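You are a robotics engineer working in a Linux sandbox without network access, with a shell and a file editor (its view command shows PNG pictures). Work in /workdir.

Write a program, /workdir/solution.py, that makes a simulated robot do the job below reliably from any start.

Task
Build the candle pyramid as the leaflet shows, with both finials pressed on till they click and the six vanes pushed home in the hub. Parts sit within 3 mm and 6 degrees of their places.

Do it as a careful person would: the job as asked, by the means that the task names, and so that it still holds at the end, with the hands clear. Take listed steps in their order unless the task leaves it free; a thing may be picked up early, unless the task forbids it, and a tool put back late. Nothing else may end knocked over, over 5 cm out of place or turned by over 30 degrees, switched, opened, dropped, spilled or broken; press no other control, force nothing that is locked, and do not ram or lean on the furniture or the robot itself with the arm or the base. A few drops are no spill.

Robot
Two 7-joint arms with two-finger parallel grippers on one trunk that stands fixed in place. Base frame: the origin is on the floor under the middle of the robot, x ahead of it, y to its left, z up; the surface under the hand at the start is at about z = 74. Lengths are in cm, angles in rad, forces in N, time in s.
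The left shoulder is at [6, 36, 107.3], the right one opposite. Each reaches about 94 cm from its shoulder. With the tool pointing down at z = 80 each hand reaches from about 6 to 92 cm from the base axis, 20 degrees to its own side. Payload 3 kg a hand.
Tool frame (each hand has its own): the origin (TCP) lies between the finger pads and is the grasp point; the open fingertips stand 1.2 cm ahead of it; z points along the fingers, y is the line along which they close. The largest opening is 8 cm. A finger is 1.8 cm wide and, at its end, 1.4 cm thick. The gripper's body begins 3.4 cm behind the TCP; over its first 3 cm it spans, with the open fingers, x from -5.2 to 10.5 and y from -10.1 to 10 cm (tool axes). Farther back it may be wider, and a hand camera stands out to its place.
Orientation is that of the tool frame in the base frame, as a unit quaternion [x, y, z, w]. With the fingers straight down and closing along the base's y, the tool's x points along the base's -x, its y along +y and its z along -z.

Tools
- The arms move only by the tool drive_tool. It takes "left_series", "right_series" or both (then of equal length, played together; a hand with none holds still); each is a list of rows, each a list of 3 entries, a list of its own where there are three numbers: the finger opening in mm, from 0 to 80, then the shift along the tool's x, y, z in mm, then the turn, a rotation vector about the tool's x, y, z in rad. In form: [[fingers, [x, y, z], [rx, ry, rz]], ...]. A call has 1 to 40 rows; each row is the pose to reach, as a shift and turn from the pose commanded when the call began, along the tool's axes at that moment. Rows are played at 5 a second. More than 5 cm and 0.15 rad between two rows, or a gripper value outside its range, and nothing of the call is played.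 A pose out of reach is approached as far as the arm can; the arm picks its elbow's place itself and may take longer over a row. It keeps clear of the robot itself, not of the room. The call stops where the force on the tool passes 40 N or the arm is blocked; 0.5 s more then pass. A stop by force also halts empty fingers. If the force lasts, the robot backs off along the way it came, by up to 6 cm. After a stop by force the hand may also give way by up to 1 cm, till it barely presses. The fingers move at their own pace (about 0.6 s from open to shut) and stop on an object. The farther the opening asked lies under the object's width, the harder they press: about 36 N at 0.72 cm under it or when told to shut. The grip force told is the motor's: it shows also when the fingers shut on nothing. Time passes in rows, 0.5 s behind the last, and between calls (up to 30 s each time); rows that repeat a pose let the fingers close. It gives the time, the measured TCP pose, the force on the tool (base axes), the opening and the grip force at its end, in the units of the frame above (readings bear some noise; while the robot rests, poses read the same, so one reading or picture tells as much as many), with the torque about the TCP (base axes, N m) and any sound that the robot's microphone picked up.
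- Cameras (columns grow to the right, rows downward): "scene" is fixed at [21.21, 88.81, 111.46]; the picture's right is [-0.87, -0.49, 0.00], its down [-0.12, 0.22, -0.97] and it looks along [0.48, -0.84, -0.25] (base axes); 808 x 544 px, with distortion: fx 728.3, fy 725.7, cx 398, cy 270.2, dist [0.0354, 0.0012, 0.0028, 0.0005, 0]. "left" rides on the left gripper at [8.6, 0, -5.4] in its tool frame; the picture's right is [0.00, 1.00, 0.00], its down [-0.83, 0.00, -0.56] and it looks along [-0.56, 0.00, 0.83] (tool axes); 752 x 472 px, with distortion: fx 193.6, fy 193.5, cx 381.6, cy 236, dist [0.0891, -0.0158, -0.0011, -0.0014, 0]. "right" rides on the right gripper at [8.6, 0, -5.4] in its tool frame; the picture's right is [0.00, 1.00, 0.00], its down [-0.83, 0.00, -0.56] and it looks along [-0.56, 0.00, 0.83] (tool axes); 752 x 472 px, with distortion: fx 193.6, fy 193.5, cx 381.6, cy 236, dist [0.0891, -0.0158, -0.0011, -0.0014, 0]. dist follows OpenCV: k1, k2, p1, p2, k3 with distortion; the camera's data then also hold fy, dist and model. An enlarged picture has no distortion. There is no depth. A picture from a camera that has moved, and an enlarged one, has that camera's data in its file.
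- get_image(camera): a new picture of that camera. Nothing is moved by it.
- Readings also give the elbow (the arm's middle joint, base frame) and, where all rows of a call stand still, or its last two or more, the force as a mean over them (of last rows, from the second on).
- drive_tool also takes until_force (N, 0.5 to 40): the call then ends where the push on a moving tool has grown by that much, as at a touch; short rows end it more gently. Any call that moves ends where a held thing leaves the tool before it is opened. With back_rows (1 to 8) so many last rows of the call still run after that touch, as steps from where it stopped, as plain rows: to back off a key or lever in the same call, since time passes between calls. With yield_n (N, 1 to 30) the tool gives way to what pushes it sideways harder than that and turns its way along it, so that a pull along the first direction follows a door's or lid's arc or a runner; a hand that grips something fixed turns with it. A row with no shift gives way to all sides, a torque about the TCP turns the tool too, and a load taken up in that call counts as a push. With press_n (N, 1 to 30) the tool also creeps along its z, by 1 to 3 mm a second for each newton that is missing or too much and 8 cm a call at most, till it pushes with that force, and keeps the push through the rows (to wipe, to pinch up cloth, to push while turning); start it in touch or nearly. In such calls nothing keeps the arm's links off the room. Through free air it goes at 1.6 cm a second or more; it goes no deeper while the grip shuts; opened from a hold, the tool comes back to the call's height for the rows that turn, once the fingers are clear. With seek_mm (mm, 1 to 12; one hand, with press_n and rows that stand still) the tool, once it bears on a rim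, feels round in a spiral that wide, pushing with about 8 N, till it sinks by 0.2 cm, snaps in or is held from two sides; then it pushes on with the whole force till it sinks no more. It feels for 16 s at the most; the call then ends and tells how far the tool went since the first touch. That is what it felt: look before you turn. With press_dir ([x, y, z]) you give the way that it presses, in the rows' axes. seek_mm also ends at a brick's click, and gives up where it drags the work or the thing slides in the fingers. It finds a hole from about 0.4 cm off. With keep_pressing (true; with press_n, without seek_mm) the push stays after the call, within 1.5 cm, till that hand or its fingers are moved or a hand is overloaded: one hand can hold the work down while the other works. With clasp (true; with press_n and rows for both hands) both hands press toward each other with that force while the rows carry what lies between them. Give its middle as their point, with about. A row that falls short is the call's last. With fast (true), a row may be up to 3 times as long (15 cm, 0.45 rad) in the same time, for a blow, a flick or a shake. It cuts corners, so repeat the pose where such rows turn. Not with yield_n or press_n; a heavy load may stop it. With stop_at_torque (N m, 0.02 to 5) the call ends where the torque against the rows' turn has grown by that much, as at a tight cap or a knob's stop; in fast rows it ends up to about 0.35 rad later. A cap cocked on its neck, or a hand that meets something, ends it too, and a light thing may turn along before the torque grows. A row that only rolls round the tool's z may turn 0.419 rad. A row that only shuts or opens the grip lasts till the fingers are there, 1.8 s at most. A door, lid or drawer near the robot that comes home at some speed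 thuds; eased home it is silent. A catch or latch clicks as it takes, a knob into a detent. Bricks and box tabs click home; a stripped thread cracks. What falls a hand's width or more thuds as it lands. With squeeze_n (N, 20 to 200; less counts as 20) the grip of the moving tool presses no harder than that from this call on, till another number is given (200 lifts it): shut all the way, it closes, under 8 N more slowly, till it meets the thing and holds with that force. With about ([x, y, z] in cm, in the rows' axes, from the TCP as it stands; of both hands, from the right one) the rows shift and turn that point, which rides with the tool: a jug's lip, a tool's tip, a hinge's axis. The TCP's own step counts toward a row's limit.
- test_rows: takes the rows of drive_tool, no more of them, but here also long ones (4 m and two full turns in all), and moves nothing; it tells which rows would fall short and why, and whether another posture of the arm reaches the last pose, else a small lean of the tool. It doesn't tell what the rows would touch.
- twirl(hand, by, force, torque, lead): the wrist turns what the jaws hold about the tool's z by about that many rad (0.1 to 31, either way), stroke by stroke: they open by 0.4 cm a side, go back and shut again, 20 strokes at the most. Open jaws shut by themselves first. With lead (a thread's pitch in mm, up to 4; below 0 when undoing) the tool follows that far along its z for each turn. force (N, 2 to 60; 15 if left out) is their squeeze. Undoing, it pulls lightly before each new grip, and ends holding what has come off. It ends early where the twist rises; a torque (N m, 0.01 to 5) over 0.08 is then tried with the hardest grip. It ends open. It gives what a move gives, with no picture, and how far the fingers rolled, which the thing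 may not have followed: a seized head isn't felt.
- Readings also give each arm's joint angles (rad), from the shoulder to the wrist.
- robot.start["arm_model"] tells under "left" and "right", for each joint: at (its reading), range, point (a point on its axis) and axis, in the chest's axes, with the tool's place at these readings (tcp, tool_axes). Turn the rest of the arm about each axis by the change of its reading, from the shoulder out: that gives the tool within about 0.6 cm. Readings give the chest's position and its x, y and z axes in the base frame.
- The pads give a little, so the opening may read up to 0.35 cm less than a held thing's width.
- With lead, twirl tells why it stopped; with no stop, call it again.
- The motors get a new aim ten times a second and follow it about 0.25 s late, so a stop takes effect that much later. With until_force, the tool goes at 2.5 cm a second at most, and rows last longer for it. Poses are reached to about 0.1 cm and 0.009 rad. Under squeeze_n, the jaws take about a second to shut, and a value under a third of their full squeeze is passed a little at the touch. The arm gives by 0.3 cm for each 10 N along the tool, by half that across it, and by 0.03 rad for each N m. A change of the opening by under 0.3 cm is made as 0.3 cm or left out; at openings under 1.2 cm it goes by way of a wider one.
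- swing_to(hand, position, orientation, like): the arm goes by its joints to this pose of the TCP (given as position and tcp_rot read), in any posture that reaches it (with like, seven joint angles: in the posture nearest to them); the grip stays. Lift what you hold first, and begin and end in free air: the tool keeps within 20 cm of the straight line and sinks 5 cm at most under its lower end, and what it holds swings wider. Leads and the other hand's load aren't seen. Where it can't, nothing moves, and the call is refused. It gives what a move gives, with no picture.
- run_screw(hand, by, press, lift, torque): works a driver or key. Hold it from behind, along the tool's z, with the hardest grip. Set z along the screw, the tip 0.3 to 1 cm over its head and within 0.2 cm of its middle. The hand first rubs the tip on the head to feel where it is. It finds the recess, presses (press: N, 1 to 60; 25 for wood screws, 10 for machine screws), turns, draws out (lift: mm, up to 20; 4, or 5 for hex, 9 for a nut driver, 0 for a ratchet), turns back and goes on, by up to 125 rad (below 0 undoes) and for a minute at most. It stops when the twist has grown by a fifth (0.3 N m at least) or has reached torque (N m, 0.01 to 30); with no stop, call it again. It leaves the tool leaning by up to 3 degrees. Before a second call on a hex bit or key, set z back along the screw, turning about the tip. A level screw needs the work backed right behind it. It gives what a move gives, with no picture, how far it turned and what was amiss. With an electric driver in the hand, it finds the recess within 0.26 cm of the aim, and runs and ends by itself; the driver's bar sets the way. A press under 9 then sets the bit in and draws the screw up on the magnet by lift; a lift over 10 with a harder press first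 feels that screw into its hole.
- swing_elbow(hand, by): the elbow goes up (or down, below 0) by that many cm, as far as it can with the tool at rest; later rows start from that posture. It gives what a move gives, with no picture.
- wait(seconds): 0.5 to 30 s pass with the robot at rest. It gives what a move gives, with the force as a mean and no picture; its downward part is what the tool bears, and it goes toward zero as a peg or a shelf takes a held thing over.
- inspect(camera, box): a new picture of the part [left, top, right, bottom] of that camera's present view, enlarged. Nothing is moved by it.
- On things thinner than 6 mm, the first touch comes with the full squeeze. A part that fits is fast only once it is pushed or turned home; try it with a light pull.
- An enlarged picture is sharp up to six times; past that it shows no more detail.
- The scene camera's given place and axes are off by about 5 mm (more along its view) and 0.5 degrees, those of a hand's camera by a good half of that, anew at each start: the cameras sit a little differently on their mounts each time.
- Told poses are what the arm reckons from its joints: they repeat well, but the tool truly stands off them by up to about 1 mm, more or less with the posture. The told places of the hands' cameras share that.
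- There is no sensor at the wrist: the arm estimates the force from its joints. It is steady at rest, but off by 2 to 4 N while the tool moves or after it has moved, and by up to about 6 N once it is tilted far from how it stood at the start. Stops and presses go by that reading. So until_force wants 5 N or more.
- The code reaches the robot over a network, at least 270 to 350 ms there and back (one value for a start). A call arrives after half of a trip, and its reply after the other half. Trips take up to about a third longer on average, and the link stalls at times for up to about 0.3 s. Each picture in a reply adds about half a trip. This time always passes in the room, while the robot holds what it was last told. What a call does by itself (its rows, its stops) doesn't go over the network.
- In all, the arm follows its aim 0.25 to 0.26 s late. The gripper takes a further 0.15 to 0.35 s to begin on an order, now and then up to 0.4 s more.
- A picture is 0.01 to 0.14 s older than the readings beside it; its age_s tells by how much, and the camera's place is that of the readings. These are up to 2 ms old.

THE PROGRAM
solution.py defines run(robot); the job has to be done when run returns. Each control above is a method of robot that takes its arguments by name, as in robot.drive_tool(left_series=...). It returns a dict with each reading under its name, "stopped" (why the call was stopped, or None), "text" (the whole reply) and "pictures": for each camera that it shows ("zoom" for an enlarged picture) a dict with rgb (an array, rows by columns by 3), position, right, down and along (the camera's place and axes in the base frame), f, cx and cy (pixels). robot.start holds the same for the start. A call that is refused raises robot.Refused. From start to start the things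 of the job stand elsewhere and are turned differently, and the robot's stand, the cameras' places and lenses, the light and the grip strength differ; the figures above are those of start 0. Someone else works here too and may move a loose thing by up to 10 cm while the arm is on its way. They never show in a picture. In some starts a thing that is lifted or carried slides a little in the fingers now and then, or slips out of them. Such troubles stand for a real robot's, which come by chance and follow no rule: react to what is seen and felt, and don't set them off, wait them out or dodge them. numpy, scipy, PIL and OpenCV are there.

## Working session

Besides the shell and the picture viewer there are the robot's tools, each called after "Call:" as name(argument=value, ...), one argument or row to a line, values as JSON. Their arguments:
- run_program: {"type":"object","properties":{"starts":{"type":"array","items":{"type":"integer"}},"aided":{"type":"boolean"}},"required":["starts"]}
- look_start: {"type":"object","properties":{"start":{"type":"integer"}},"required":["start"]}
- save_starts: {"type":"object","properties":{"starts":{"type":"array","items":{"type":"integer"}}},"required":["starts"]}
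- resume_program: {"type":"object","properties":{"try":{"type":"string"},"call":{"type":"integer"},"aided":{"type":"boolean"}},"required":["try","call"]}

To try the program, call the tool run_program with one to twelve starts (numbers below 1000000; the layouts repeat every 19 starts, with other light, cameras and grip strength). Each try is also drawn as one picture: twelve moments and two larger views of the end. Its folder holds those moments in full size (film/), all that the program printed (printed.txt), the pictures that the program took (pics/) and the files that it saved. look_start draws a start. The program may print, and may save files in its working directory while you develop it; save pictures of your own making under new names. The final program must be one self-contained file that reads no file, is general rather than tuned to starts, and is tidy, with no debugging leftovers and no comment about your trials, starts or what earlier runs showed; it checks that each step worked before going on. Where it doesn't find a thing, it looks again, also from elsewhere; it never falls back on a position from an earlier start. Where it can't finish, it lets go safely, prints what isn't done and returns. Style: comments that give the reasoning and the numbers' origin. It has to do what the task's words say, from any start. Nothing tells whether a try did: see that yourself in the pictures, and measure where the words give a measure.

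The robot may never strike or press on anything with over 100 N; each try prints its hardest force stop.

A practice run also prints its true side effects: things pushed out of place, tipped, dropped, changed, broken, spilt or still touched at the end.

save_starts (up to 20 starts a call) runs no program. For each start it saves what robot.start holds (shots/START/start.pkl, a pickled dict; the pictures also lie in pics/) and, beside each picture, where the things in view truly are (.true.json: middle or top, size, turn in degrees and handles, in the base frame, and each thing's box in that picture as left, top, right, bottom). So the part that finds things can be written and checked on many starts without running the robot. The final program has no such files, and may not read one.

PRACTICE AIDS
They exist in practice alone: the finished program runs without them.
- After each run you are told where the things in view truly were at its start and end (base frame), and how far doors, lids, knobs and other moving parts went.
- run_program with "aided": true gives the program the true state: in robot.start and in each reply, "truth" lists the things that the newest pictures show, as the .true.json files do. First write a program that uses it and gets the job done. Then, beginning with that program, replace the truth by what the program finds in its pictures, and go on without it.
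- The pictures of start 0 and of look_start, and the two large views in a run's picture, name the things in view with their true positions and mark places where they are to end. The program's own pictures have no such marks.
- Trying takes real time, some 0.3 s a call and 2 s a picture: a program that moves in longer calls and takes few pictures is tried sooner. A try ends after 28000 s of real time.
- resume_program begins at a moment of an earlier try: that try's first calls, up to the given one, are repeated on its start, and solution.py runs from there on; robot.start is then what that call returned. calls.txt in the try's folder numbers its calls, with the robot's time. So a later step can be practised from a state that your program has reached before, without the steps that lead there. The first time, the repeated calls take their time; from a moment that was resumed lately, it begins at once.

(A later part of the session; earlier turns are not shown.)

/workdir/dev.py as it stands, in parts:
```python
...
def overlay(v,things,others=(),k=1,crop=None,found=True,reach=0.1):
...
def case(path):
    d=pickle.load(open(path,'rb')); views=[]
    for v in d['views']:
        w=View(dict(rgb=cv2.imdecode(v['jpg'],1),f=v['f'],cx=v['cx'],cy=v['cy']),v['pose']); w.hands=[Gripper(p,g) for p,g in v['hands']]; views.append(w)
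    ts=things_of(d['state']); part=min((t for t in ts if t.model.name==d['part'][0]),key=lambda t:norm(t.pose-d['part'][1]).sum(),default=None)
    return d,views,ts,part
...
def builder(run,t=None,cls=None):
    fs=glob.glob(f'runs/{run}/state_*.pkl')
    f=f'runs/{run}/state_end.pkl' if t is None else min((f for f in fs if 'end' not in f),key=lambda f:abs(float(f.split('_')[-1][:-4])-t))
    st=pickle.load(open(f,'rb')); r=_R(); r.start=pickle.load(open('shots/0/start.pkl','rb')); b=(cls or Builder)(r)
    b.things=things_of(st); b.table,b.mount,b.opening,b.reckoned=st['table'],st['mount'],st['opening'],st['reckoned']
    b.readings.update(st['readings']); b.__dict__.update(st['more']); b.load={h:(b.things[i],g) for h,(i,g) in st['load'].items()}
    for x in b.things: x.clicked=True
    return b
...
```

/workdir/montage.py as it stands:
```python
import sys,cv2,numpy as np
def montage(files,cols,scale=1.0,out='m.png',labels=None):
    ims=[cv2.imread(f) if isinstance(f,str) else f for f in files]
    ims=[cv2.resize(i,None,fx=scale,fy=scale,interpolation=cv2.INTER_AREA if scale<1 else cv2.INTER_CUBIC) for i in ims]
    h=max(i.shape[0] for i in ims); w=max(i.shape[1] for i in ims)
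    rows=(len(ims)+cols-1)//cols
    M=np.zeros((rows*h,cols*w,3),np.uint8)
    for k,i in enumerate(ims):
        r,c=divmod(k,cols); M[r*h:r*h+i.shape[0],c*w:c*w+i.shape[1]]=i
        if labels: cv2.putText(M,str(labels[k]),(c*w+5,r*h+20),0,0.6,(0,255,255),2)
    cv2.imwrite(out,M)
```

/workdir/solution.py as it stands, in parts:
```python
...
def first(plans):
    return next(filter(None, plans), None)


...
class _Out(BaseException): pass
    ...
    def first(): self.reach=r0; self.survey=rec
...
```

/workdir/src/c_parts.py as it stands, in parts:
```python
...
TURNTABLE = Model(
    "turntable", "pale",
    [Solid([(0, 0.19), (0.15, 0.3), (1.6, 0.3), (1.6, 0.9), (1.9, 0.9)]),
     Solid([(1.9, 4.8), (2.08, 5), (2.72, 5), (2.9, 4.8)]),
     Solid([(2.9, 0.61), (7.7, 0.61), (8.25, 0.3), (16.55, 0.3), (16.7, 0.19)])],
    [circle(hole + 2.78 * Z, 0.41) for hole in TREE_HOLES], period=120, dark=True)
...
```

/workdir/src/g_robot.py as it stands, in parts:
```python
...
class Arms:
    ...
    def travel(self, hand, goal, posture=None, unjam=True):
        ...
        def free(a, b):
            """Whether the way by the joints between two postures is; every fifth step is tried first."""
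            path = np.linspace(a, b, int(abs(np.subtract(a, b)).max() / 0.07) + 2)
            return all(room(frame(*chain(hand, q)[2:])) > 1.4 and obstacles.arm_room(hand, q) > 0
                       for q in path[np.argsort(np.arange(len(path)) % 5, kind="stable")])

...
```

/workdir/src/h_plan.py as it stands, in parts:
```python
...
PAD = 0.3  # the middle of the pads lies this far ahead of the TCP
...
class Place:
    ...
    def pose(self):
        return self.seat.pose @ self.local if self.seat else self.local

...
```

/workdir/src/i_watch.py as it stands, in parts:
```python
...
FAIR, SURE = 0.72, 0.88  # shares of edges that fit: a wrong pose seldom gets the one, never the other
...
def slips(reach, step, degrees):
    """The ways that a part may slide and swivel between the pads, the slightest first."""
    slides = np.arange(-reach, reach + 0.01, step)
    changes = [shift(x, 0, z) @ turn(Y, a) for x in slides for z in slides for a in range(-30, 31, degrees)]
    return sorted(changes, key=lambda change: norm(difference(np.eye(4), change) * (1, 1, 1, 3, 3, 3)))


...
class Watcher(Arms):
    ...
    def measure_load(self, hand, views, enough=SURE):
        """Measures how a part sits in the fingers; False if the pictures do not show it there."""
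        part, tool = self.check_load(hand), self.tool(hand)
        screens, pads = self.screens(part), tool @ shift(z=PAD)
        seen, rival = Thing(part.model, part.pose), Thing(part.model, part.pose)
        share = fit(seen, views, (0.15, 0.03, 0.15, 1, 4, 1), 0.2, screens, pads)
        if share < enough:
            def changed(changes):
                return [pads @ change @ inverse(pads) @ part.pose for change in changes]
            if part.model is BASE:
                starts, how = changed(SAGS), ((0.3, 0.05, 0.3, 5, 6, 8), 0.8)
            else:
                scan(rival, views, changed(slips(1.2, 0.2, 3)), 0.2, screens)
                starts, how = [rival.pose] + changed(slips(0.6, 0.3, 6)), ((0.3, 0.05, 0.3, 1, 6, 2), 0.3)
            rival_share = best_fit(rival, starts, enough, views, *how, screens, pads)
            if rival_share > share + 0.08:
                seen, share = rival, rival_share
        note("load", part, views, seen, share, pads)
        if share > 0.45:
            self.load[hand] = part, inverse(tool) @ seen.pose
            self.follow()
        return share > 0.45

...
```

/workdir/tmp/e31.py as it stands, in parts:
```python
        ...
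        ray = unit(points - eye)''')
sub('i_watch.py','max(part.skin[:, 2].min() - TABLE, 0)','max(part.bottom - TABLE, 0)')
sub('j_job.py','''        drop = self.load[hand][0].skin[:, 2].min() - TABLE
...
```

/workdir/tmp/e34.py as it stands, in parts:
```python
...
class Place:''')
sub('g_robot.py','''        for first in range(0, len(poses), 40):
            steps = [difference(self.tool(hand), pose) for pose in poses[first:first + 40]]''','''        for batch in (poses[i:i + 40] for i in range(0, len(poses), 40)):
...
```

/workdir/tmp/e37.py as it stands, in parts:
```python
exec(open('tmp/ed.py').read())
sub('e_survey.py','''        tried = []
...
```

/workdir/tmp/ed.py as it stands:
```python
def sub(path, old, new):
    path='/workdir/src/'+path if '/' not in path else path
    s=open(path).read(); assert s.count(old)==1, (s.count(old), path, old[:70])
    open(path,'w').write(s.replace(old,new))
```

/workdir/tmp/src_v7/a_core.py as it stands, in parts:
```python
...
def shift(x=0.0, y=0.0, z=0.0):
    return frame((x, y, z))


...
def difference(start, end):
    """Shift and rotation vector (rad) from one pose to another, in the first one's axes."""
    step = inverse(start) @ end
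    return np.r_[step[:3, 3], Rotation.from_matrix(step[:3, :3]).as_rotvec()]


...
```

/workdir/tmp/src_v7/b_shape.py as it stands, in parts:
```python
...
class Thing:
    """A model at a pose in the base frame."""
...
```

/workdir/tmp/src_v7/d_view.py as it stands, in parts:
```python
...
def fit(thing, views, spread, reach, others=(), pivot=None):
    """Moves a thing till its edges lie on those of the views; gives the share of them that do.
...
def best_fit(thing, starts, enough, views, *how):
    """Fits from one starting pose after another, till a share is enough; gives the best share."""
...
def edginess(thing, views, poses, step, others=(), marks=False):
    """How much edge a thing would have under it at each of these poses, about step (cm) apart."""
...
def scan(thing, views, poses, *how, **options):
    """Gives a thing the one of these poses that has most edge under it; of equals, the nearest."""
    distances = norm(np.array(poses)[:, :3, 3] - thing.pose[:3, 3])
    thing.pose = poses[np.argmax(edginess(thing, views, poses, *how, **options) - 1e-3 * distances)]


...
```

View /workdir/tmp/m.jpg

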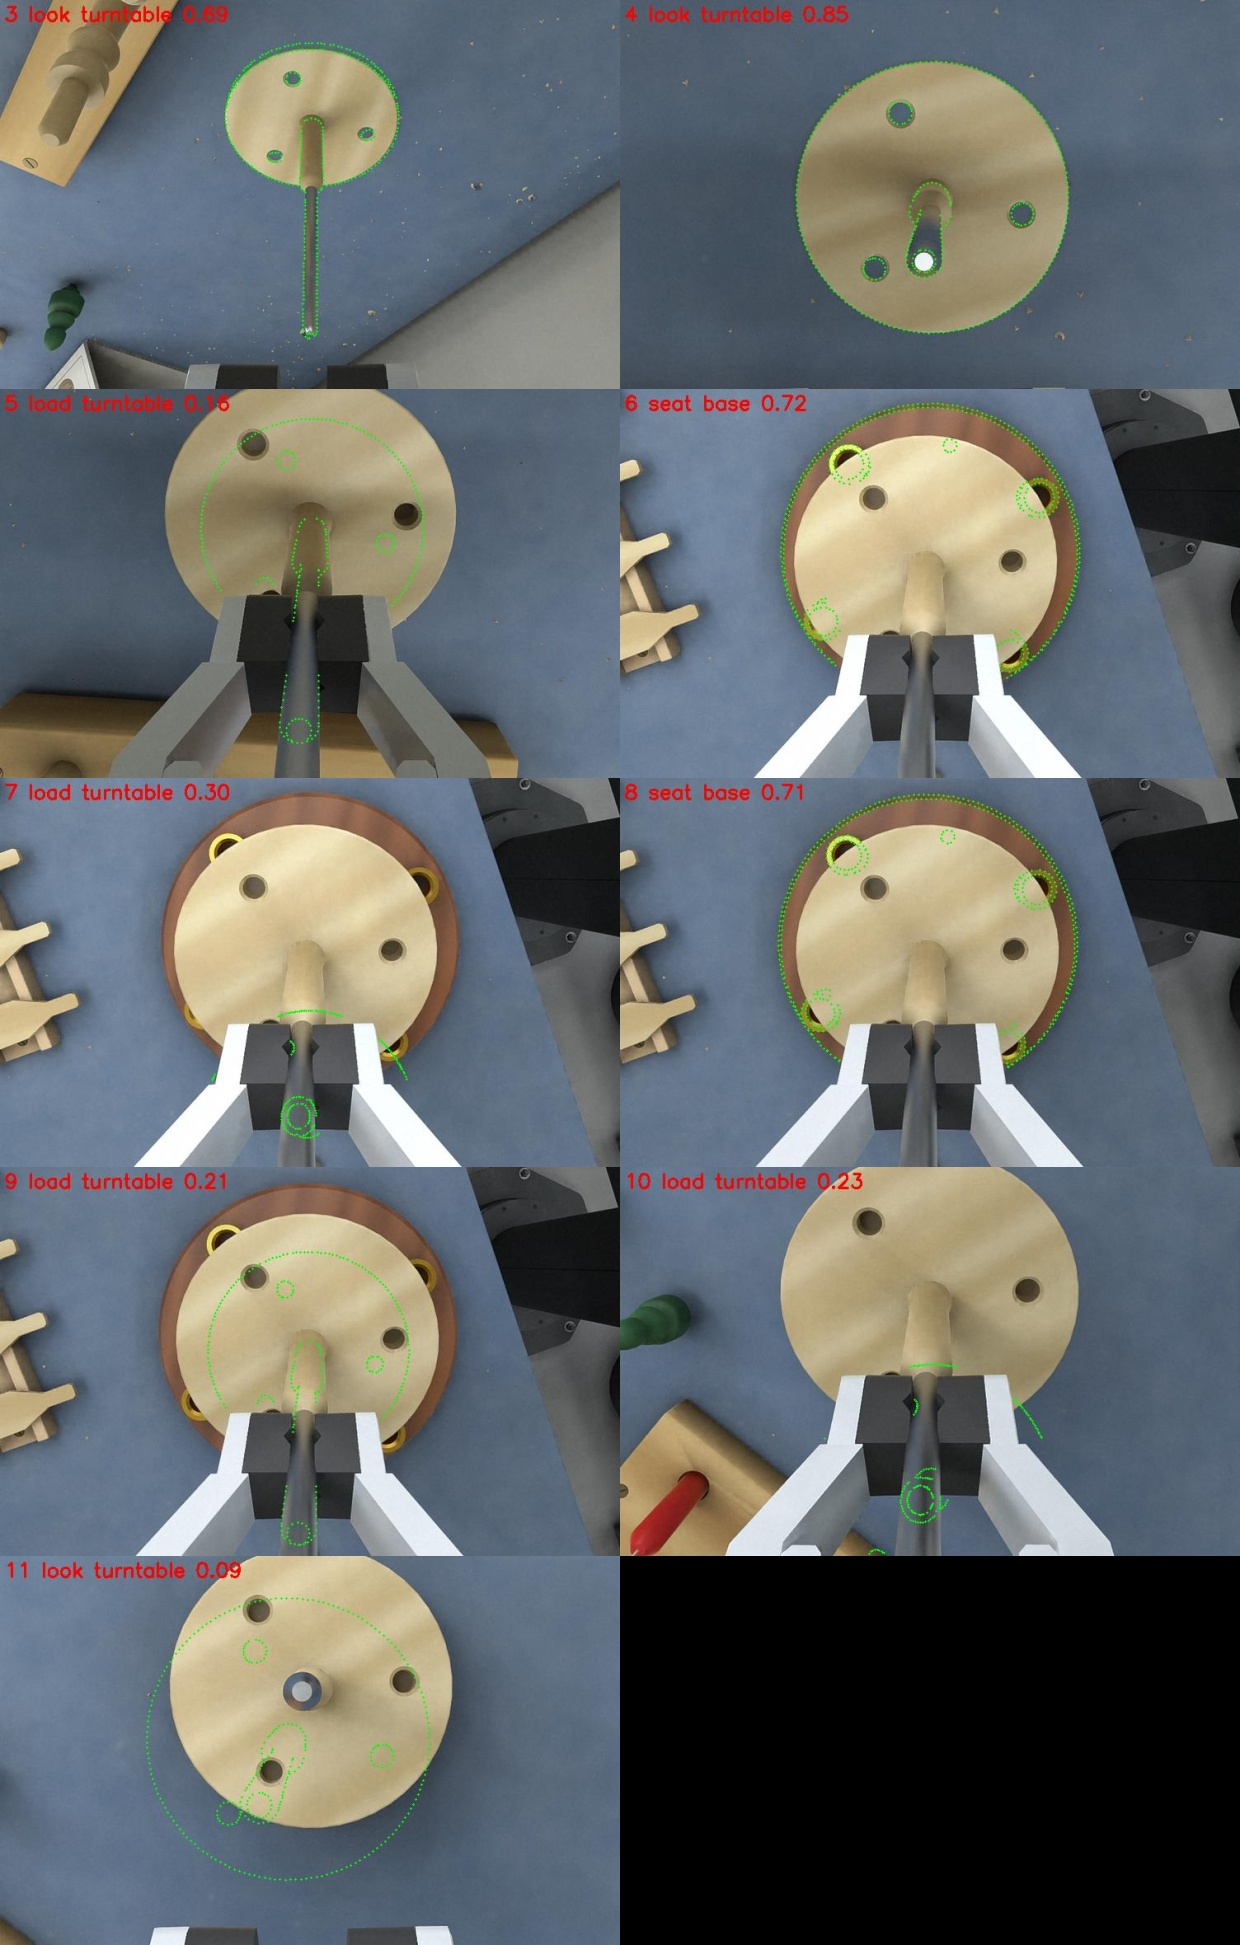

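```bash
cd /workdir; export OMP_NUM_THREADS=1; python3 - <<'E'
exec(open('tmp/ed.py').read())
sub('i_watch.py','''                scan(rival, views, changed(slips(1.2, 0.2, 3)), 0.2, screens)
                starts, how = [rival.pose] + changed(slips(0.6, 0.3, 6)), ((0.3, 0.05, 0.3, 1, 6, 2), 0.3)
''','''                scan(rival, views, changed(slips(1.2, 0.2, 3)), 0.2, screens)
                starts, how = [rival.pose] + changed(slips(0.6, 0.3, 6)), ((0.3, 0.05, 0.3, 1, 6, 2), 0.3)
            if part.model is TURNTABLE:  # nothing stops its smooth spindle from sliding a long way
                starts[1:1] = [part.pose @ shift(z=z) for z in np.arange(-3.5, 3.6, 0.5)]
''')
E
cat > tmp/h6.py <<'E'
exec(open('/workdir/dev.py').read())
def note(kind,*a):
    if kind=='load': print('  share',round(a[3],2),difference(a[0].pose,a[2].pose))
for n in (5,7,9,10):
    d,views,ts,part=case(f'runs/034_start52/o{n:03d}.pkl'); b=builder('034_start52',None); st=d['state']
    b.things=ts; b.reckoned=st['reckoned']; b.readings.update(st['readings']); b.load={h:(ts[i],g) for h,(i,g) in st['load'].items()}
    t0=time.time(); print(n,b.measure_load('left',views),round(time.time()-t0,1))
E
python3 tmp/h6.py
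```

```text
  share 0.33 [-7.636  2.499  2.142  0.173  0.506  0.019]
5 False 12.6
  share 0.28 [-4.037  1.623  1.254  0.115  0.282  0.002]
7 False 13.3
  share 0.28 [-7.471  2.603  2.261  0.174  0.499 -0.007]
9 False 12.1
  share 0.26 [-8.091  2.91   1.949  0.181  0.505 -0.009]
10 False 10.6
```

```bash
cd /workdir; export OMP_NUM_THREADS=1; cat > tmp/h7.py <<'E'
exec(open('/workdir/dev.py').read())
for n in (5,9):
    d,views,ts,part=case(f'runs/034_start52/o{n:03d}.pkl'); st=d['state']; pads=st['reckoned']['left']@shift(z=PAD)
    out=[]
    for z in np.arange(0,6.1,.5):
        t=Thing(TURNTABLE,part.pose@shift(z=z)); s=fit(t,views,(0.3,0.05,0.3,1,6,2),.3,[],pads); out.append((z,round(s,2)))
    print(out)
    zs=np.arange(-2,6,.15); e=edginess(Thing(TURNTABLE,part.pose),views,[part.pose@shift(z=z) for z in zs],.2); print(zs[e.argmax()],e.max())
E
python3 tmp/h7.py | sed 's/np.float64//g; s/[()]//g'
```

```text
[0.0, 0.19, 0.5, 0.2, 1.0, 0.22, 1.5, 0.21, 2.0, 0.24, 2.5, 0.25, 3.0, 0.23, 3.5, 0.23, 4.0, 0.21, 4.5, 0.22, 5.0, 0.21, 5.5, 0.19, 6.0, 0.17]
2.649999999999997 0.02124781534075737
[0.0, 0.18, 0.5, 0.17, 1.0, 0.2, 1.5, 0.21, 2.0, 0.18, 2.5, 0.22, 3.0, 0.2, 3.5, 0.22, 4.0, 0.2, 4.5, 0.2, 5.0, 0.19, 5.5, 0.16, 6.0, 0.16]
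4.149999999999997 0.021415526047348976
```

```bash
cd /workdir; export OMP_NUM_THREADS=1; cat > tmp/h7.py <<'E'
exec(open('/workdir/dev.py').read())
d,views,ts,part=case(f'runs/034_start52/o009.pkl'); st=d['state']; pads=st['reckoned']['left']@shift(z=PAD)
ims=[]
for z in (2.7,3.5,4.2,5):
    t=Thing(TURNTABLE,part.pose@shift(z=z)); ims.append(cv2.resize(overlay(views[0],[t],found=False,k=1),(600,377)))
    s=fit(t,views,(1,1,1,8,8,20),1.0,[],pads); print(z,s,difference(part.pose,t.pose))
cv2.imwrite('tmp/m.jpg',np.vstack([np.hstack(ims[:2]),np.hstack(ims[2:])]))
E
python3 tmp/h7.py
```

```text
2.7 0.7947598253275109 [ 1.648 -0.612  4.961 -0.047 -0.127  0.01 ]
3.5 0.7939914163090128 [ 1.647 -0.611  4.96  -0.047 -0.126  0.009]
4.2 0.7863247863247863 [ 1.647 -0.612  4.961 -0.047 -0.127  0.009]
5 0.7833333333333333 [ 1.649 -0.612  4.963 -0.039 -0.13  -0.11 ]
```

View /workdir/tmp/m.jpg

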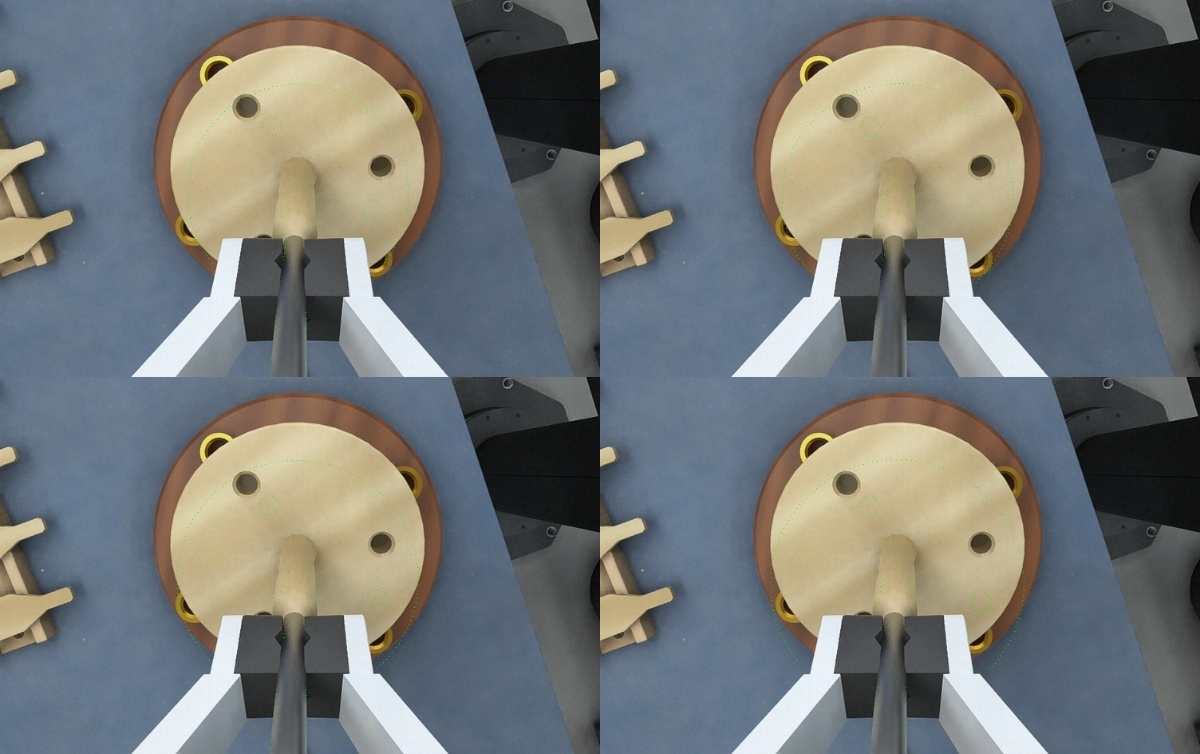

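```bash
cd /workdir; export OMP_NUM_THREADS=1; python3 - <<'E'
exec(open('tmp/ed.py').read())
sub('i_watch.py','''            if part.model is TURNTABLE:  # nothing stops its smooth spindle from sliding a long way
                starts[1:1] = [part.pose @ shift(z=z) for z in np.arange(-3.5, 3.6, 0.5)]
            rival_share = best_fit(rival, starts, enough, views, *how, screens, pads)
''','''            rival_share = best_fit(rival, starts, enough, views, *how, screens, pads)
            if rival_share < 0.5 and part.model is TURNTABLE:  # its smooth spindle can slide a long way
                starts = [part.pose @ shift(z=z) for z in (0, 2.5, -2.5, 5)]
                rival_share = best_fit(rival, starts, FAIR, views, (1, 0.1, 1, 2, 8, 10), 1, screens, pads)
''')
E
python3 tmp/h6.py
```

```text
  share 0.72 [ 1.646 -0.651  4.963 -0.052 -0.132 -0.007]
5 True 12.1
  share 0.78 [ 1.657 -0.617  4.962 -0.046 -0.127 -0.001]
7 True 12.8
  share 0.78 [ 1.648 -0.612  4.962 -0.047 -0.127  0.009]
9 True 12.9
  share 0.74 [ 1.638 -0.609  4.954 -0.047 -0.126  0.02 ]
10 True 11.6
```

```bash
cd /workdir; python3 - <<'E'
exec(open('tmp/ed.py').read())
sub('g_robot.py','''            """Whether the way by the joints between two postures is; every fifth step is tried first."""''','''            """Whether the joints can go from one posture to another; each fifth step is tried first."""''')
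E
stat -c '%y %n' runs/033_*/film.png | cut -c1-19,36-; cp -r src tmp/src_v8; bash build.sh final; grep -n "note\|print(" solution.py; awk 'length>110' solution.py | wc -l; grep -n -i "start [0-9]\|trial run\|earlier run\|debug\|truth" solution.py; python3 - <<'E'
import ast,builtins
t=ast.parse(open('/workdir/solution.py').read())
st={n.id for n in ast.walk(t) if isinstance(n,ast.Name) and isinstance(n.ctx,ast.Store)}|{n.name for n in ast.walk(t) if isinstance(n,(ast.FunctionDef,ast.ClassDef))}|{a.arg for n in ast.walk(t) if isinstance(n,ast.arguments) for a in n.args+[x for x in (n.vararg,n.kwarg) if x]}|{(a.asname or a.name) for n in ast.walk(t) if isinstance(n,(ast.Import,ast.ImportFrom)) for a in n.names}|{n.name for n in ast.walk(t) if isinstance(n,ast.ExceptHandler)}
print({n.id for n in ast.walk(t) if isinstance(n,ast.Name)}-st-set(dir(builtins)))
E
export OMP_NUM_THREADS=1; timeout 400 python3 tmp/pl.py 8 2>&1 | tail -4 | cut -c1-200
```

```text
1970-01-01 00:00:00 runs/033_start40/film.png
1970-01-01 00:00:00 runs/033_start42/film.png
1970-01-01 00:00:00 runs/033_start43/film.png
1970-01-01 00:00:00 runs/033_start46/film.png
1970-01-01 00:00:00 runs/033_start52/film.png
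1970-01-01 00:00:00 runs/033_start54/film.png
2265:            print("A finial was pressed with 30 N, but no click was heard.")
2410:                print("Setback:", trouble)
2424:                    print(f"The {hand} hand has trouble to withdraw:", trouble)
2434:    print("The pyramid is built." if done else "Not done: " + (", ".join(left) or "the last check"))
0
set()
8 54s tuL4 trL4 trL5 trL6 caL2 caL2 caL4 caL2 poL2 poL2 SLACK0.2 crL12o-1.3 fiR5 fiR6 huR3 vaR9 vaR10 vaR8 vaR6 vaR6 vaR6
```

Call:
run_program(
  starts=[65,55,56,57,58,60],
)

```text
start 65: the program ran to its end; ended at 1382 s after 716 calls; force stops 0; side effects: none; picture: runs/035_start65/film.png
truly, at the start (base frame, cm): candle pyramid base middle [47.1, 4.1, 75.9], turned -120.0 degrees; pyramid turntable middle [85.2, 15.0, 82.3], turned -19.0 degrees; little green tree middle [71.5, 16.8, 76.8], turned -43.0 degrees; little green tree middle [82.5, 24.1, 76.8], turned -95.0 degrees; little green tree middle [52.1, 24.4, 76.8], turned -121.0 degrees; red candle middle [56.4, 38.0, 77.7], turned -90.0 degrees; red candle middle [56.4, 33.0, 77.7], turned -90.0 degrees; red candle middle [56.4, 28.0, 77.7], turned -90.0 degrees; red candle middle [56.4, 23.0, 77.7], turned -90.0 degrees; pale pyramid post middle [73.5, 35.0, 82.5], turned -90.0 degrees; pale pyramid post middle [73.5, 40.0, 82.5], turned -90.0 degrees; pyramid crossbar middle [79.3, -2.0, 74.7], turned -97.0 degrees; fan hub middle [68.6, -17.9, 75.2], turned -67.0 degrees; fan vane middle [58.9, -12.9, 75.4], turned -4.0 degrees; fan vane middle [58.3, -18.0, 75.4], turned 0.0 degrees; fan vane middle [58.6, -22.9, 75.4], turned -3.0 degrees
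truly, at the end (base frame, cm): candle pyramid base middle [47.1, 4.1, 75.9], turned -121.0 degrees; pyramid turntable middle [47.1, 4.1, 83.6], turned 1.0 degrees; little green tree middle [44.2, 5.7, 80.2], turned 49.0 degrees; little green tree middle [47.1, 0.8, 80.2], turned -44.0 degrees; little green tree middle [49.9, 5.8, 80.2], turned 110.0 degrees; red candle middle [54.4, 5.3, 79.3], turned 108.0 degrees; red candle middle [49.5, -2.9, 79.3], turned -89.0 degrees; red candle middle [39.8, 2.9, 79.3], turned 48.0 degrees; red candle middle [44.6, 11.1, 79.3], turned 90.0 degrees; pale pyramid post middle [50.6, 10.1, 82.2], turned 110.0 degrees; pale pyramid post middle [43.5, -2.0, 82.2], turned 109.0 degrees; pyramid crossbar middle [47.1, 4.1, 87.6], turned -121.0 degrees; fan hub middle [47.1, 4.1, 91.8], turned -61.0 degrees; fan vane middle [52.9, 3.9, 92.1], turned -3.0 degrees; fan vane middle [50.1, 9.0, 92.1], turned 57.0 degrees; fan vane middle [44.4, 9.2, 92.1], turned 117.0 degrees
Setback: the hub is not where it was
The pyramid is built.

start 55: the program ran to its end; ended at 1203 s after 671 calls; force stops 0; side effects: none; picture: runs/035_start55/film.png
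truly, at the start (base frame, cm): candle pyramid base middle [59.5, 0.6, 75.9], turned 97.0 degrees; pyramid turntable middle [50.0, 47.7, 81.8], turned 175.0 degrees; little green tree middle [61.0, 16.1, 76.8], turned 143.0 degrees; little green tree middle [66.0, 38.6, 76.8], turned 149.0 degrees; little green tree middle [80.5, 7.3, 76.8], turned 94.0 degrees; red candle middle [56.4, 38.0, 77.7], turned -90.0 degrees; red candle middle [56.4, 33.0, 77.7], turned -90.0 degrees; red candle middle [56.4, 28.0, 77.7], turned -90.0 degrees; red candle middle [56.4, 23.0, 77.7], turned -90.0 degrees; pale pyramid post middle [73.5, 35.0, 82.5], turned -90.0 degrees; pale pyramid post middle [73.5, 40.0, 82.5], turned -90.0 degrees; pyramid crossbar middle [73.2, -40.9, 74.7], turned -97.0 degrees; fan hub middle [72.3, -18.0, 75.2], turned -84.0 degrees; fan vane middle [58.3, -13.0, 75.4], turned 0.0 degrees; fan vane middle [58.3, -18.0, 75.4], turned 0.0 degrees; fan vane middle [58.3, -23.0, 75.4], turned 0.0 degrees
truly, at the end (base frame, cm): candle pyramid base middle [47.1, 3.0, 75.9], turned 100.0 degrees; pyramid turntable middle [47.1, 3.1, 83.6], turned -20.0 degrees; little green tree middle [45.0, 5.6, 80.2], turned 75.0 degrees; little green tree middle [50.3, 3.7, 80.2], turned -21.0 degrees; little green tree middle [46.0, 0.0, 80.2], turned -135.0 degrees; red candle middle [42.4, -2.7, 79.3], turned -50.0 degrees; red candle middle [40.6, 6.7, 79.3], turned 71.0 degrees; red candle middle [51.8, 8.8, 79.3], turned 72.0 degrees; red candle middle [53.5, -0.6, 79.3], turned 32.0 degrees; pale pyramid post middle [48.3, -3.8, 82.1], turned 170.0 degrees; pale pyramid post middle [45.8, 9.9, 82.1], turned -167.0 degrees; pyramid crossbar middle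 [47.1, 3.1, 87.6], turned 101.0 degrees; fan hub middle [47.1, 3.0, 91.8], turned 39.0 degrees; fan vane middle [46.4, 8.7, 92.1], turned 97.0 degrees; fan vane middle [41.7, 5.3, 92.0], turned 156.0 degrees; fan vane middle [42.5, -0.5, 92.1], turned -143.0 degrees
The pyramid is built.

start 56: the program ran to its end; ended at 1196 s after 647 calls; force stops 0; side effects: none; picture: runs/035_start56/film.png
truly, at the start (base frame, cm): candle pyramid base middle [58.8, 4.9, 75.9], turned -174.0 degrees; pyramid turntable middle [63.6, 26.8, 81.8], turned 79.0 degrees; little green tree middle [63.4, 46.9, 76.8], turned -95.0 degrees; little green tree middle [44.5, 38.3, 76.8], turned -2.0 degrees; little green tree middle [75.0, 34.3, 76.8], turned -120.0 degrees; red candle middle [51.4, 38.0, 77.7], turned -90.0 degrees; red candle middle [51.4, 33.0, 77.7], turned -90.0 degrees; red candle middle [51.4, 28.0, 77.7], turned -90.0 degrees; red candle middle [51.4, 23.0, 77.7], turned -90.0 degrees; pale pyramid post middle [68.5, 35.0, 82.5], turned -90.0 degrees; pale pyramid post middle [68.5, 40.0, 82.5], turned -90.0 degrees; pyramid crossbar middle [71.2, -32.7, 74.7], turned -103.0 degrees; fan hub middle [64.0, -13.9, 75.2], turned -102.0 degrees; fan vane middle [53.3, -13.0, 75.4], turned 0.0 degrees; fan vane middle [53.3, -18.0, 75.4], turned 0.0 degrees; fan vane middle [53.3, -23.0, 75.4], turned 0.0 degrees
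truly, at the end (base frame, cm): candle pyramid base middle [45.3, 5.0, 75.9], turned -120.0 degrees; pyramid turntable middle [45.2, 5.0, 83.6], turned 0.0 degrees; little green tree middle [42.4, 6.6, 80.2], turned -85.0 degrees; little green tree middle [45.2, 1.7, 80.2], turned -92.0 degrees; little green tree middle [48.1, 6.6, 80.2], turned 28.0 degrees; red candle middle [52.6, 6.3, 79.3], turned 108.0 degrees; red candle middle [47.8, -2.0, 79.3], turned -89.0 degrees; red candle middle [38.0, 3.7, 79.3], turned -31.0 degrees; red candle middle [42.7, 11.9, 79.3], turned 49.0 degrees; pale pyramid post middle [48.7, 11.0, 82.2], turned -170.0 degrees; pale pyramid post middle [41.8, -1.1, 82.2], turned 171.0 degrees; pyramid crossbar middle [45.2, 5.0, 87.6], turned 60.0 degrees; fan hub middle [45.3, 5.0, 91.8], turned 57.0 degrees; fan vane middle [39.5, 5.4, 92.1], turned 175.0 degrees; fan vane middle [42.0, 0.2, 92.1], turned -125.0 degrees; fan vane middle [47.8, -0.2, 92.1], turned -65.0 degrees
The pyramid is built.

start 57: the program ran to its end; ended at 1705 s after 840 calls; force stops 0; side effects: none; picture: runs/035_start57/film.png
truly, at the start (base frame, cm): candle pyramid base middle [73.0, -0.7, 75.9], turned 95.0 degrees; pyramid turntable middle [75.3, 44.9, 82.3], turned -111.0 degrees; little green tree middle [61.3, 8.9, 75.0], turned 130.0 degrees; little green tree middle [88.6, 4.0, 76.8], turned 38.0 degrees; little green tree middle [89.9, 17.3, 76.8], turned 99.0 degrees; red candle middle [61.4, 33.0, 77.7], turned -90.0 degrees; red candle middle [61.4, 28.0, 77.7], turned -90.0 degrees; red candle middle [61.4, 23.0, 77.7], turned -90.0 degrees; red candle middle [61.4, 18.0, 77.7], turned -90.0 degrees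; pale pyramid post middle [78.5, 30.0, 82.5], turned -90.0 degrees; pale pyramid post middle [78.5, 35.0, 82.5], turned -90.0 degrees; pyramid crossbar middle [83.1, -23.9, 74.7], turned 81.0 degrees; fan hub middle [73.5, -24.3, 75.2], turned -92.0 degrees; fan vane middle [63.6, -17.0, 75.4], turned -6.0 degrees; fan vane middle [63.3, -23.0, 75.4], turned 0.0 degrees; fan vane middle [63.6, -27.8, 75.4], turned -5.0 degrees
truly, at the end (base frame, cm): candle pyramid base middle [44.2, 8.0, 75.9], turned 41.0 degrees; pyramid turntable middle [44.2, 8.0, 83.6], turned 42.0 degrees; little green tree middle [41.0, 7.4, 80.2], turned -4.0 degrees; little green tree middle [46.4, 5.6, 80.2], turned 141.0 degrees; little green tree middle [45.2, 11.2, 80.2], turned -59.0 degrees; red candle middle [36.9, 9.2, 79.3], turned 11.0 degrees; red candle middle [44.1, 15.4, 79.3], turned 28.0 degrees; red candle middle [51.5, 6.9, 79.3], turned 148.0 degrees; red candle middle [44.3, 0.7, 79.3], turned -49.0 degrees; pale pyramid post middle [38.9, 3.5, 82.1], turned 150.0 degrees; pale pyramid post middle [49.5, 12.6, 82.1], turned 151.0 degrees; pyramid crossbar middle [44.2, 8.0, 87.6], turned 41.0 degrees; fan hub middle [44.2, 8.0, 91.8], turned 162.0 degrees; fan vane middle [45.2, 2.4, 92.1], turned -80.0 degrees; fan vane middle [49.6, 6.1, 92.1], turned -20.0 degrees; fan vane middle [48.5, 11.8, 92.1], turned 40.0 degrees
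Setback: the crossbar cannot be placed as it is held
Setback: the crossbar has not stayed where it was put
Setback: not all the parts have been found
The pyramid is built.

start 58: the program ran to its end; ended at 1270 s after 664 calls; force stops 0; side effects: none; picture: runs/035_start58/film.png
truly, at the start (base frame, cm): candle pyramid base middle [79.4, 6.3, 75.9], turned -9.0 degrees; pyramid turntable middle [75.3, 49.6, 82.3], turned -25.0 degrees; little green tree middle [60.4, 13.9, 76.8], turned 136.0 degrees; little green tree middle [77.7, 40.0, 76.8], turned -60.0 degrees; little green tree middle [64.2, 46.9, 76.8], turned 73.0 degrees; red candle middle [66.4, 38.0, 77.7], turned -90.0 degrees; red candle middle [66.4, 33.0, 77.7], turned -90.0 degrees; red candle middle [66.4, 28.0, 77.7], turned -90.0 degrees; red candle middle [66.4, 23.0, 77.7], turned -90.0 degrees; pale pyramid post middle [83.5, 35.0, 82.5], turned -90.0 degrees; pale pyramid post middle [83.5, 40.0, 82.5], turned -90.0 degrees; pyramid crossbar middle [81.6, -36.8, 74.7], turned -100.0 degrees; fan hub middle [77.6, -14.6, 75.2], turned -87.0 degrees; fan vane middle [68.3, -13.0, 75.4], turned 0.0 degrees; fan vane middle [68.3, -18.0, 75.4], turned 0.0 degrees; fan vane middle [68.3, -23.0, 75.4], turned 0.0 degrees
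truly, at the end (base frame, cm): candle pyramid base middle [48.9, -1.0, 75.9], turned 0.0 degrees; pyramid turntable middle [48.9, -1.0, 83.6], turned -63.0 degrees; little green tree middle [51.7, -2.8, 80.2], turned -16.0 degrees; little green tree middle [49.1, 2.3, 80.2], turned -133.0 degrees; little green tree middle [46.0, -2.5, 80.2], turned 0.0 degrees; red candle middle [53.6, -6.7, 79.3], turned 30.0 degrees; red candle middle [44.2, -6.7, 79.3], turned 52.0 degrees; red candle middle [44.2, 4.6, 79.3], turned 13.0 degrees; red candle middle [53.7, 4.6, 79.3], turned 91.0 degrees; pale pyramid post middle [55.9, -1.0, 82.2], turned -111.0 degrees; pale pyramid post middle [41.9, -1.0, 82.2], turned -69.0 degrees; pyramid crossbar middle [48.9, -1.0, 87.6], turned 180.0 degrees; fan hub middle [48.9, -1.1, 91.8], turned 122.0 degrees; fan vane middle [43.2, -1.2, 92.1], turned -180.0 degrees; fan vane middle [46.1, -6.1, 92.1], turned -120.0 degrees; fan vane middle [51.9, -6.0, 92.1], turned -60.0 degrees
Setback: not all the parts have been found
The pyramid is built.

start 60: the program ran to its end; ended at 1396 s after 744 calls; force stops 0; side effects: none; picture: runs/035_start60/film.png
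truly, at the start (base frame, cm): candle pyramid base middle [51.7, -0.5, 75.9], turned -133.0 degrees; pyramid turntable middle [73.4, 8.0, 82.3], turned 54.0 degrees; little green tree middle [48.9, 37.9, 76.8], turned -50.0 degrees; little green tree middle [84.4, 12.5, 76.8], turned -140.0 degrees; little green tree middle [81.1, 38.1, 76.8], turned -103.0 degrees; red candle middle [56.4, 33.0, 77.7], turned -90.0 degrees; red candle middle [56.4, 28.0, 77.7], turned -90.0 degrees; red candle middle [56.4, 23.0, 77.7], turned -90.0 degrees; red candle middle [56.4, 18.0, 77.7], turned -90.0 degrees; pale pyramid post middle [73.5, 30.0, 82.5], turned -90.0 degrees; pale pyramid post middle [73.5, 35.0, 82.5], turned -90.0 degrees; pyramid crossbar middle [72.7, -29.5, 74.7], turned 169.0 degrees; fan hub middle [77.9, -17.7, 75.2], turned -70.0 degrees; fan vane middle [58.3, -18.0, 75.4], turned 0.0 degrees; fan vane middle [58.3, -23.0, 75.4], turned 0.0 degrees; fan vane middle [58.3, -28.0, 75.4], turned 0.0 degrees
truly, at the end (base frame, cm): candle pyramid base middle [47.1, -1.0, 75.9], turned 180.0 degrees; pyramid turntable middle [47.1, -1.0, 83.6], turned 62.0 degrees; little green tree middle [47.0, 2.3, 80.2], turned 122.0 degrees; little green tree middle [44.3, -2.7, 80.2], turned -49.0 degrees; little green tree middle [50.0, -2.6, 80.2], turned -171.0 degrees; red candle middle [51.9, -6.7, 79.3], turned -69.0 degrees; red candle middle [42.3, -6.6, 79.3], turned -14.0 degrees; red candle middle [42.4, 4.7, 79.3], turned 70.0 degrees; red candle middle [51.9, 4.6, 79.3], turned -70.0 degrees; pale pyramid post middle [54.1, -1.0, 82.1], turned 112.0 degrees; pale pyramid post middle [40.1, -1.0, 82.1], turned -149.0 degrees; pyramid crossbar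 middle [47.1, -1.0, 87.6], turned 180.0 degrees; fan hub middle [47.1, -1.0, 91.8], turned -121.0 degrees; fan vane middle [49.8, -6.1, 92.1], turned -62.0 degrees; fan vane middle [52.9, -1.2, 92.1], turned -3.0 degrees; fan vane middle [50.2, 3.9, 92.1], turned 57.0 degrees
Setback: the crossbar has slipped out of the fingers
Setback: the vane does not go in
The pyramid is built.
```

```bash
cd /workdir; md5sum solution.py; cat > tmp/fin.py <<'E'
import sys,glob,os,cv2,numpy as np
rows=[]
for r in sys.argv[1:]:
    f=sorted(glob.glob(f'runs/{r}/pics/*_zoom.png'),key=lambda f:int(os.path.basename(f).split('_')[0]))[-3:]
    ims=[cv2.resize(cv2.imread(x),(560,352),interpolation=cv2.INTER_AREA) for x in f]
    cv2.putText(ims[0],r[4:],(5,25),0,.8,(0,0,255),2); rows.append(np.hstack(ims))
cv2.imwrite('tmp/m.jpg',np.vstack(rows),[1,90])
E
python3 tmp/fin.py 035_start65 035_start55 035_start56; cp tmp/m.jpg tmp/m1.jpg; python3 tmp/fin.py 035_start57 035_start58 035_start60; ls runs/035_start60
```

```text
2560231e88bf01029a809c883cdefaf2  solution.py
calls.txt
film
film.png
pics
printed.txt
solution.py
```

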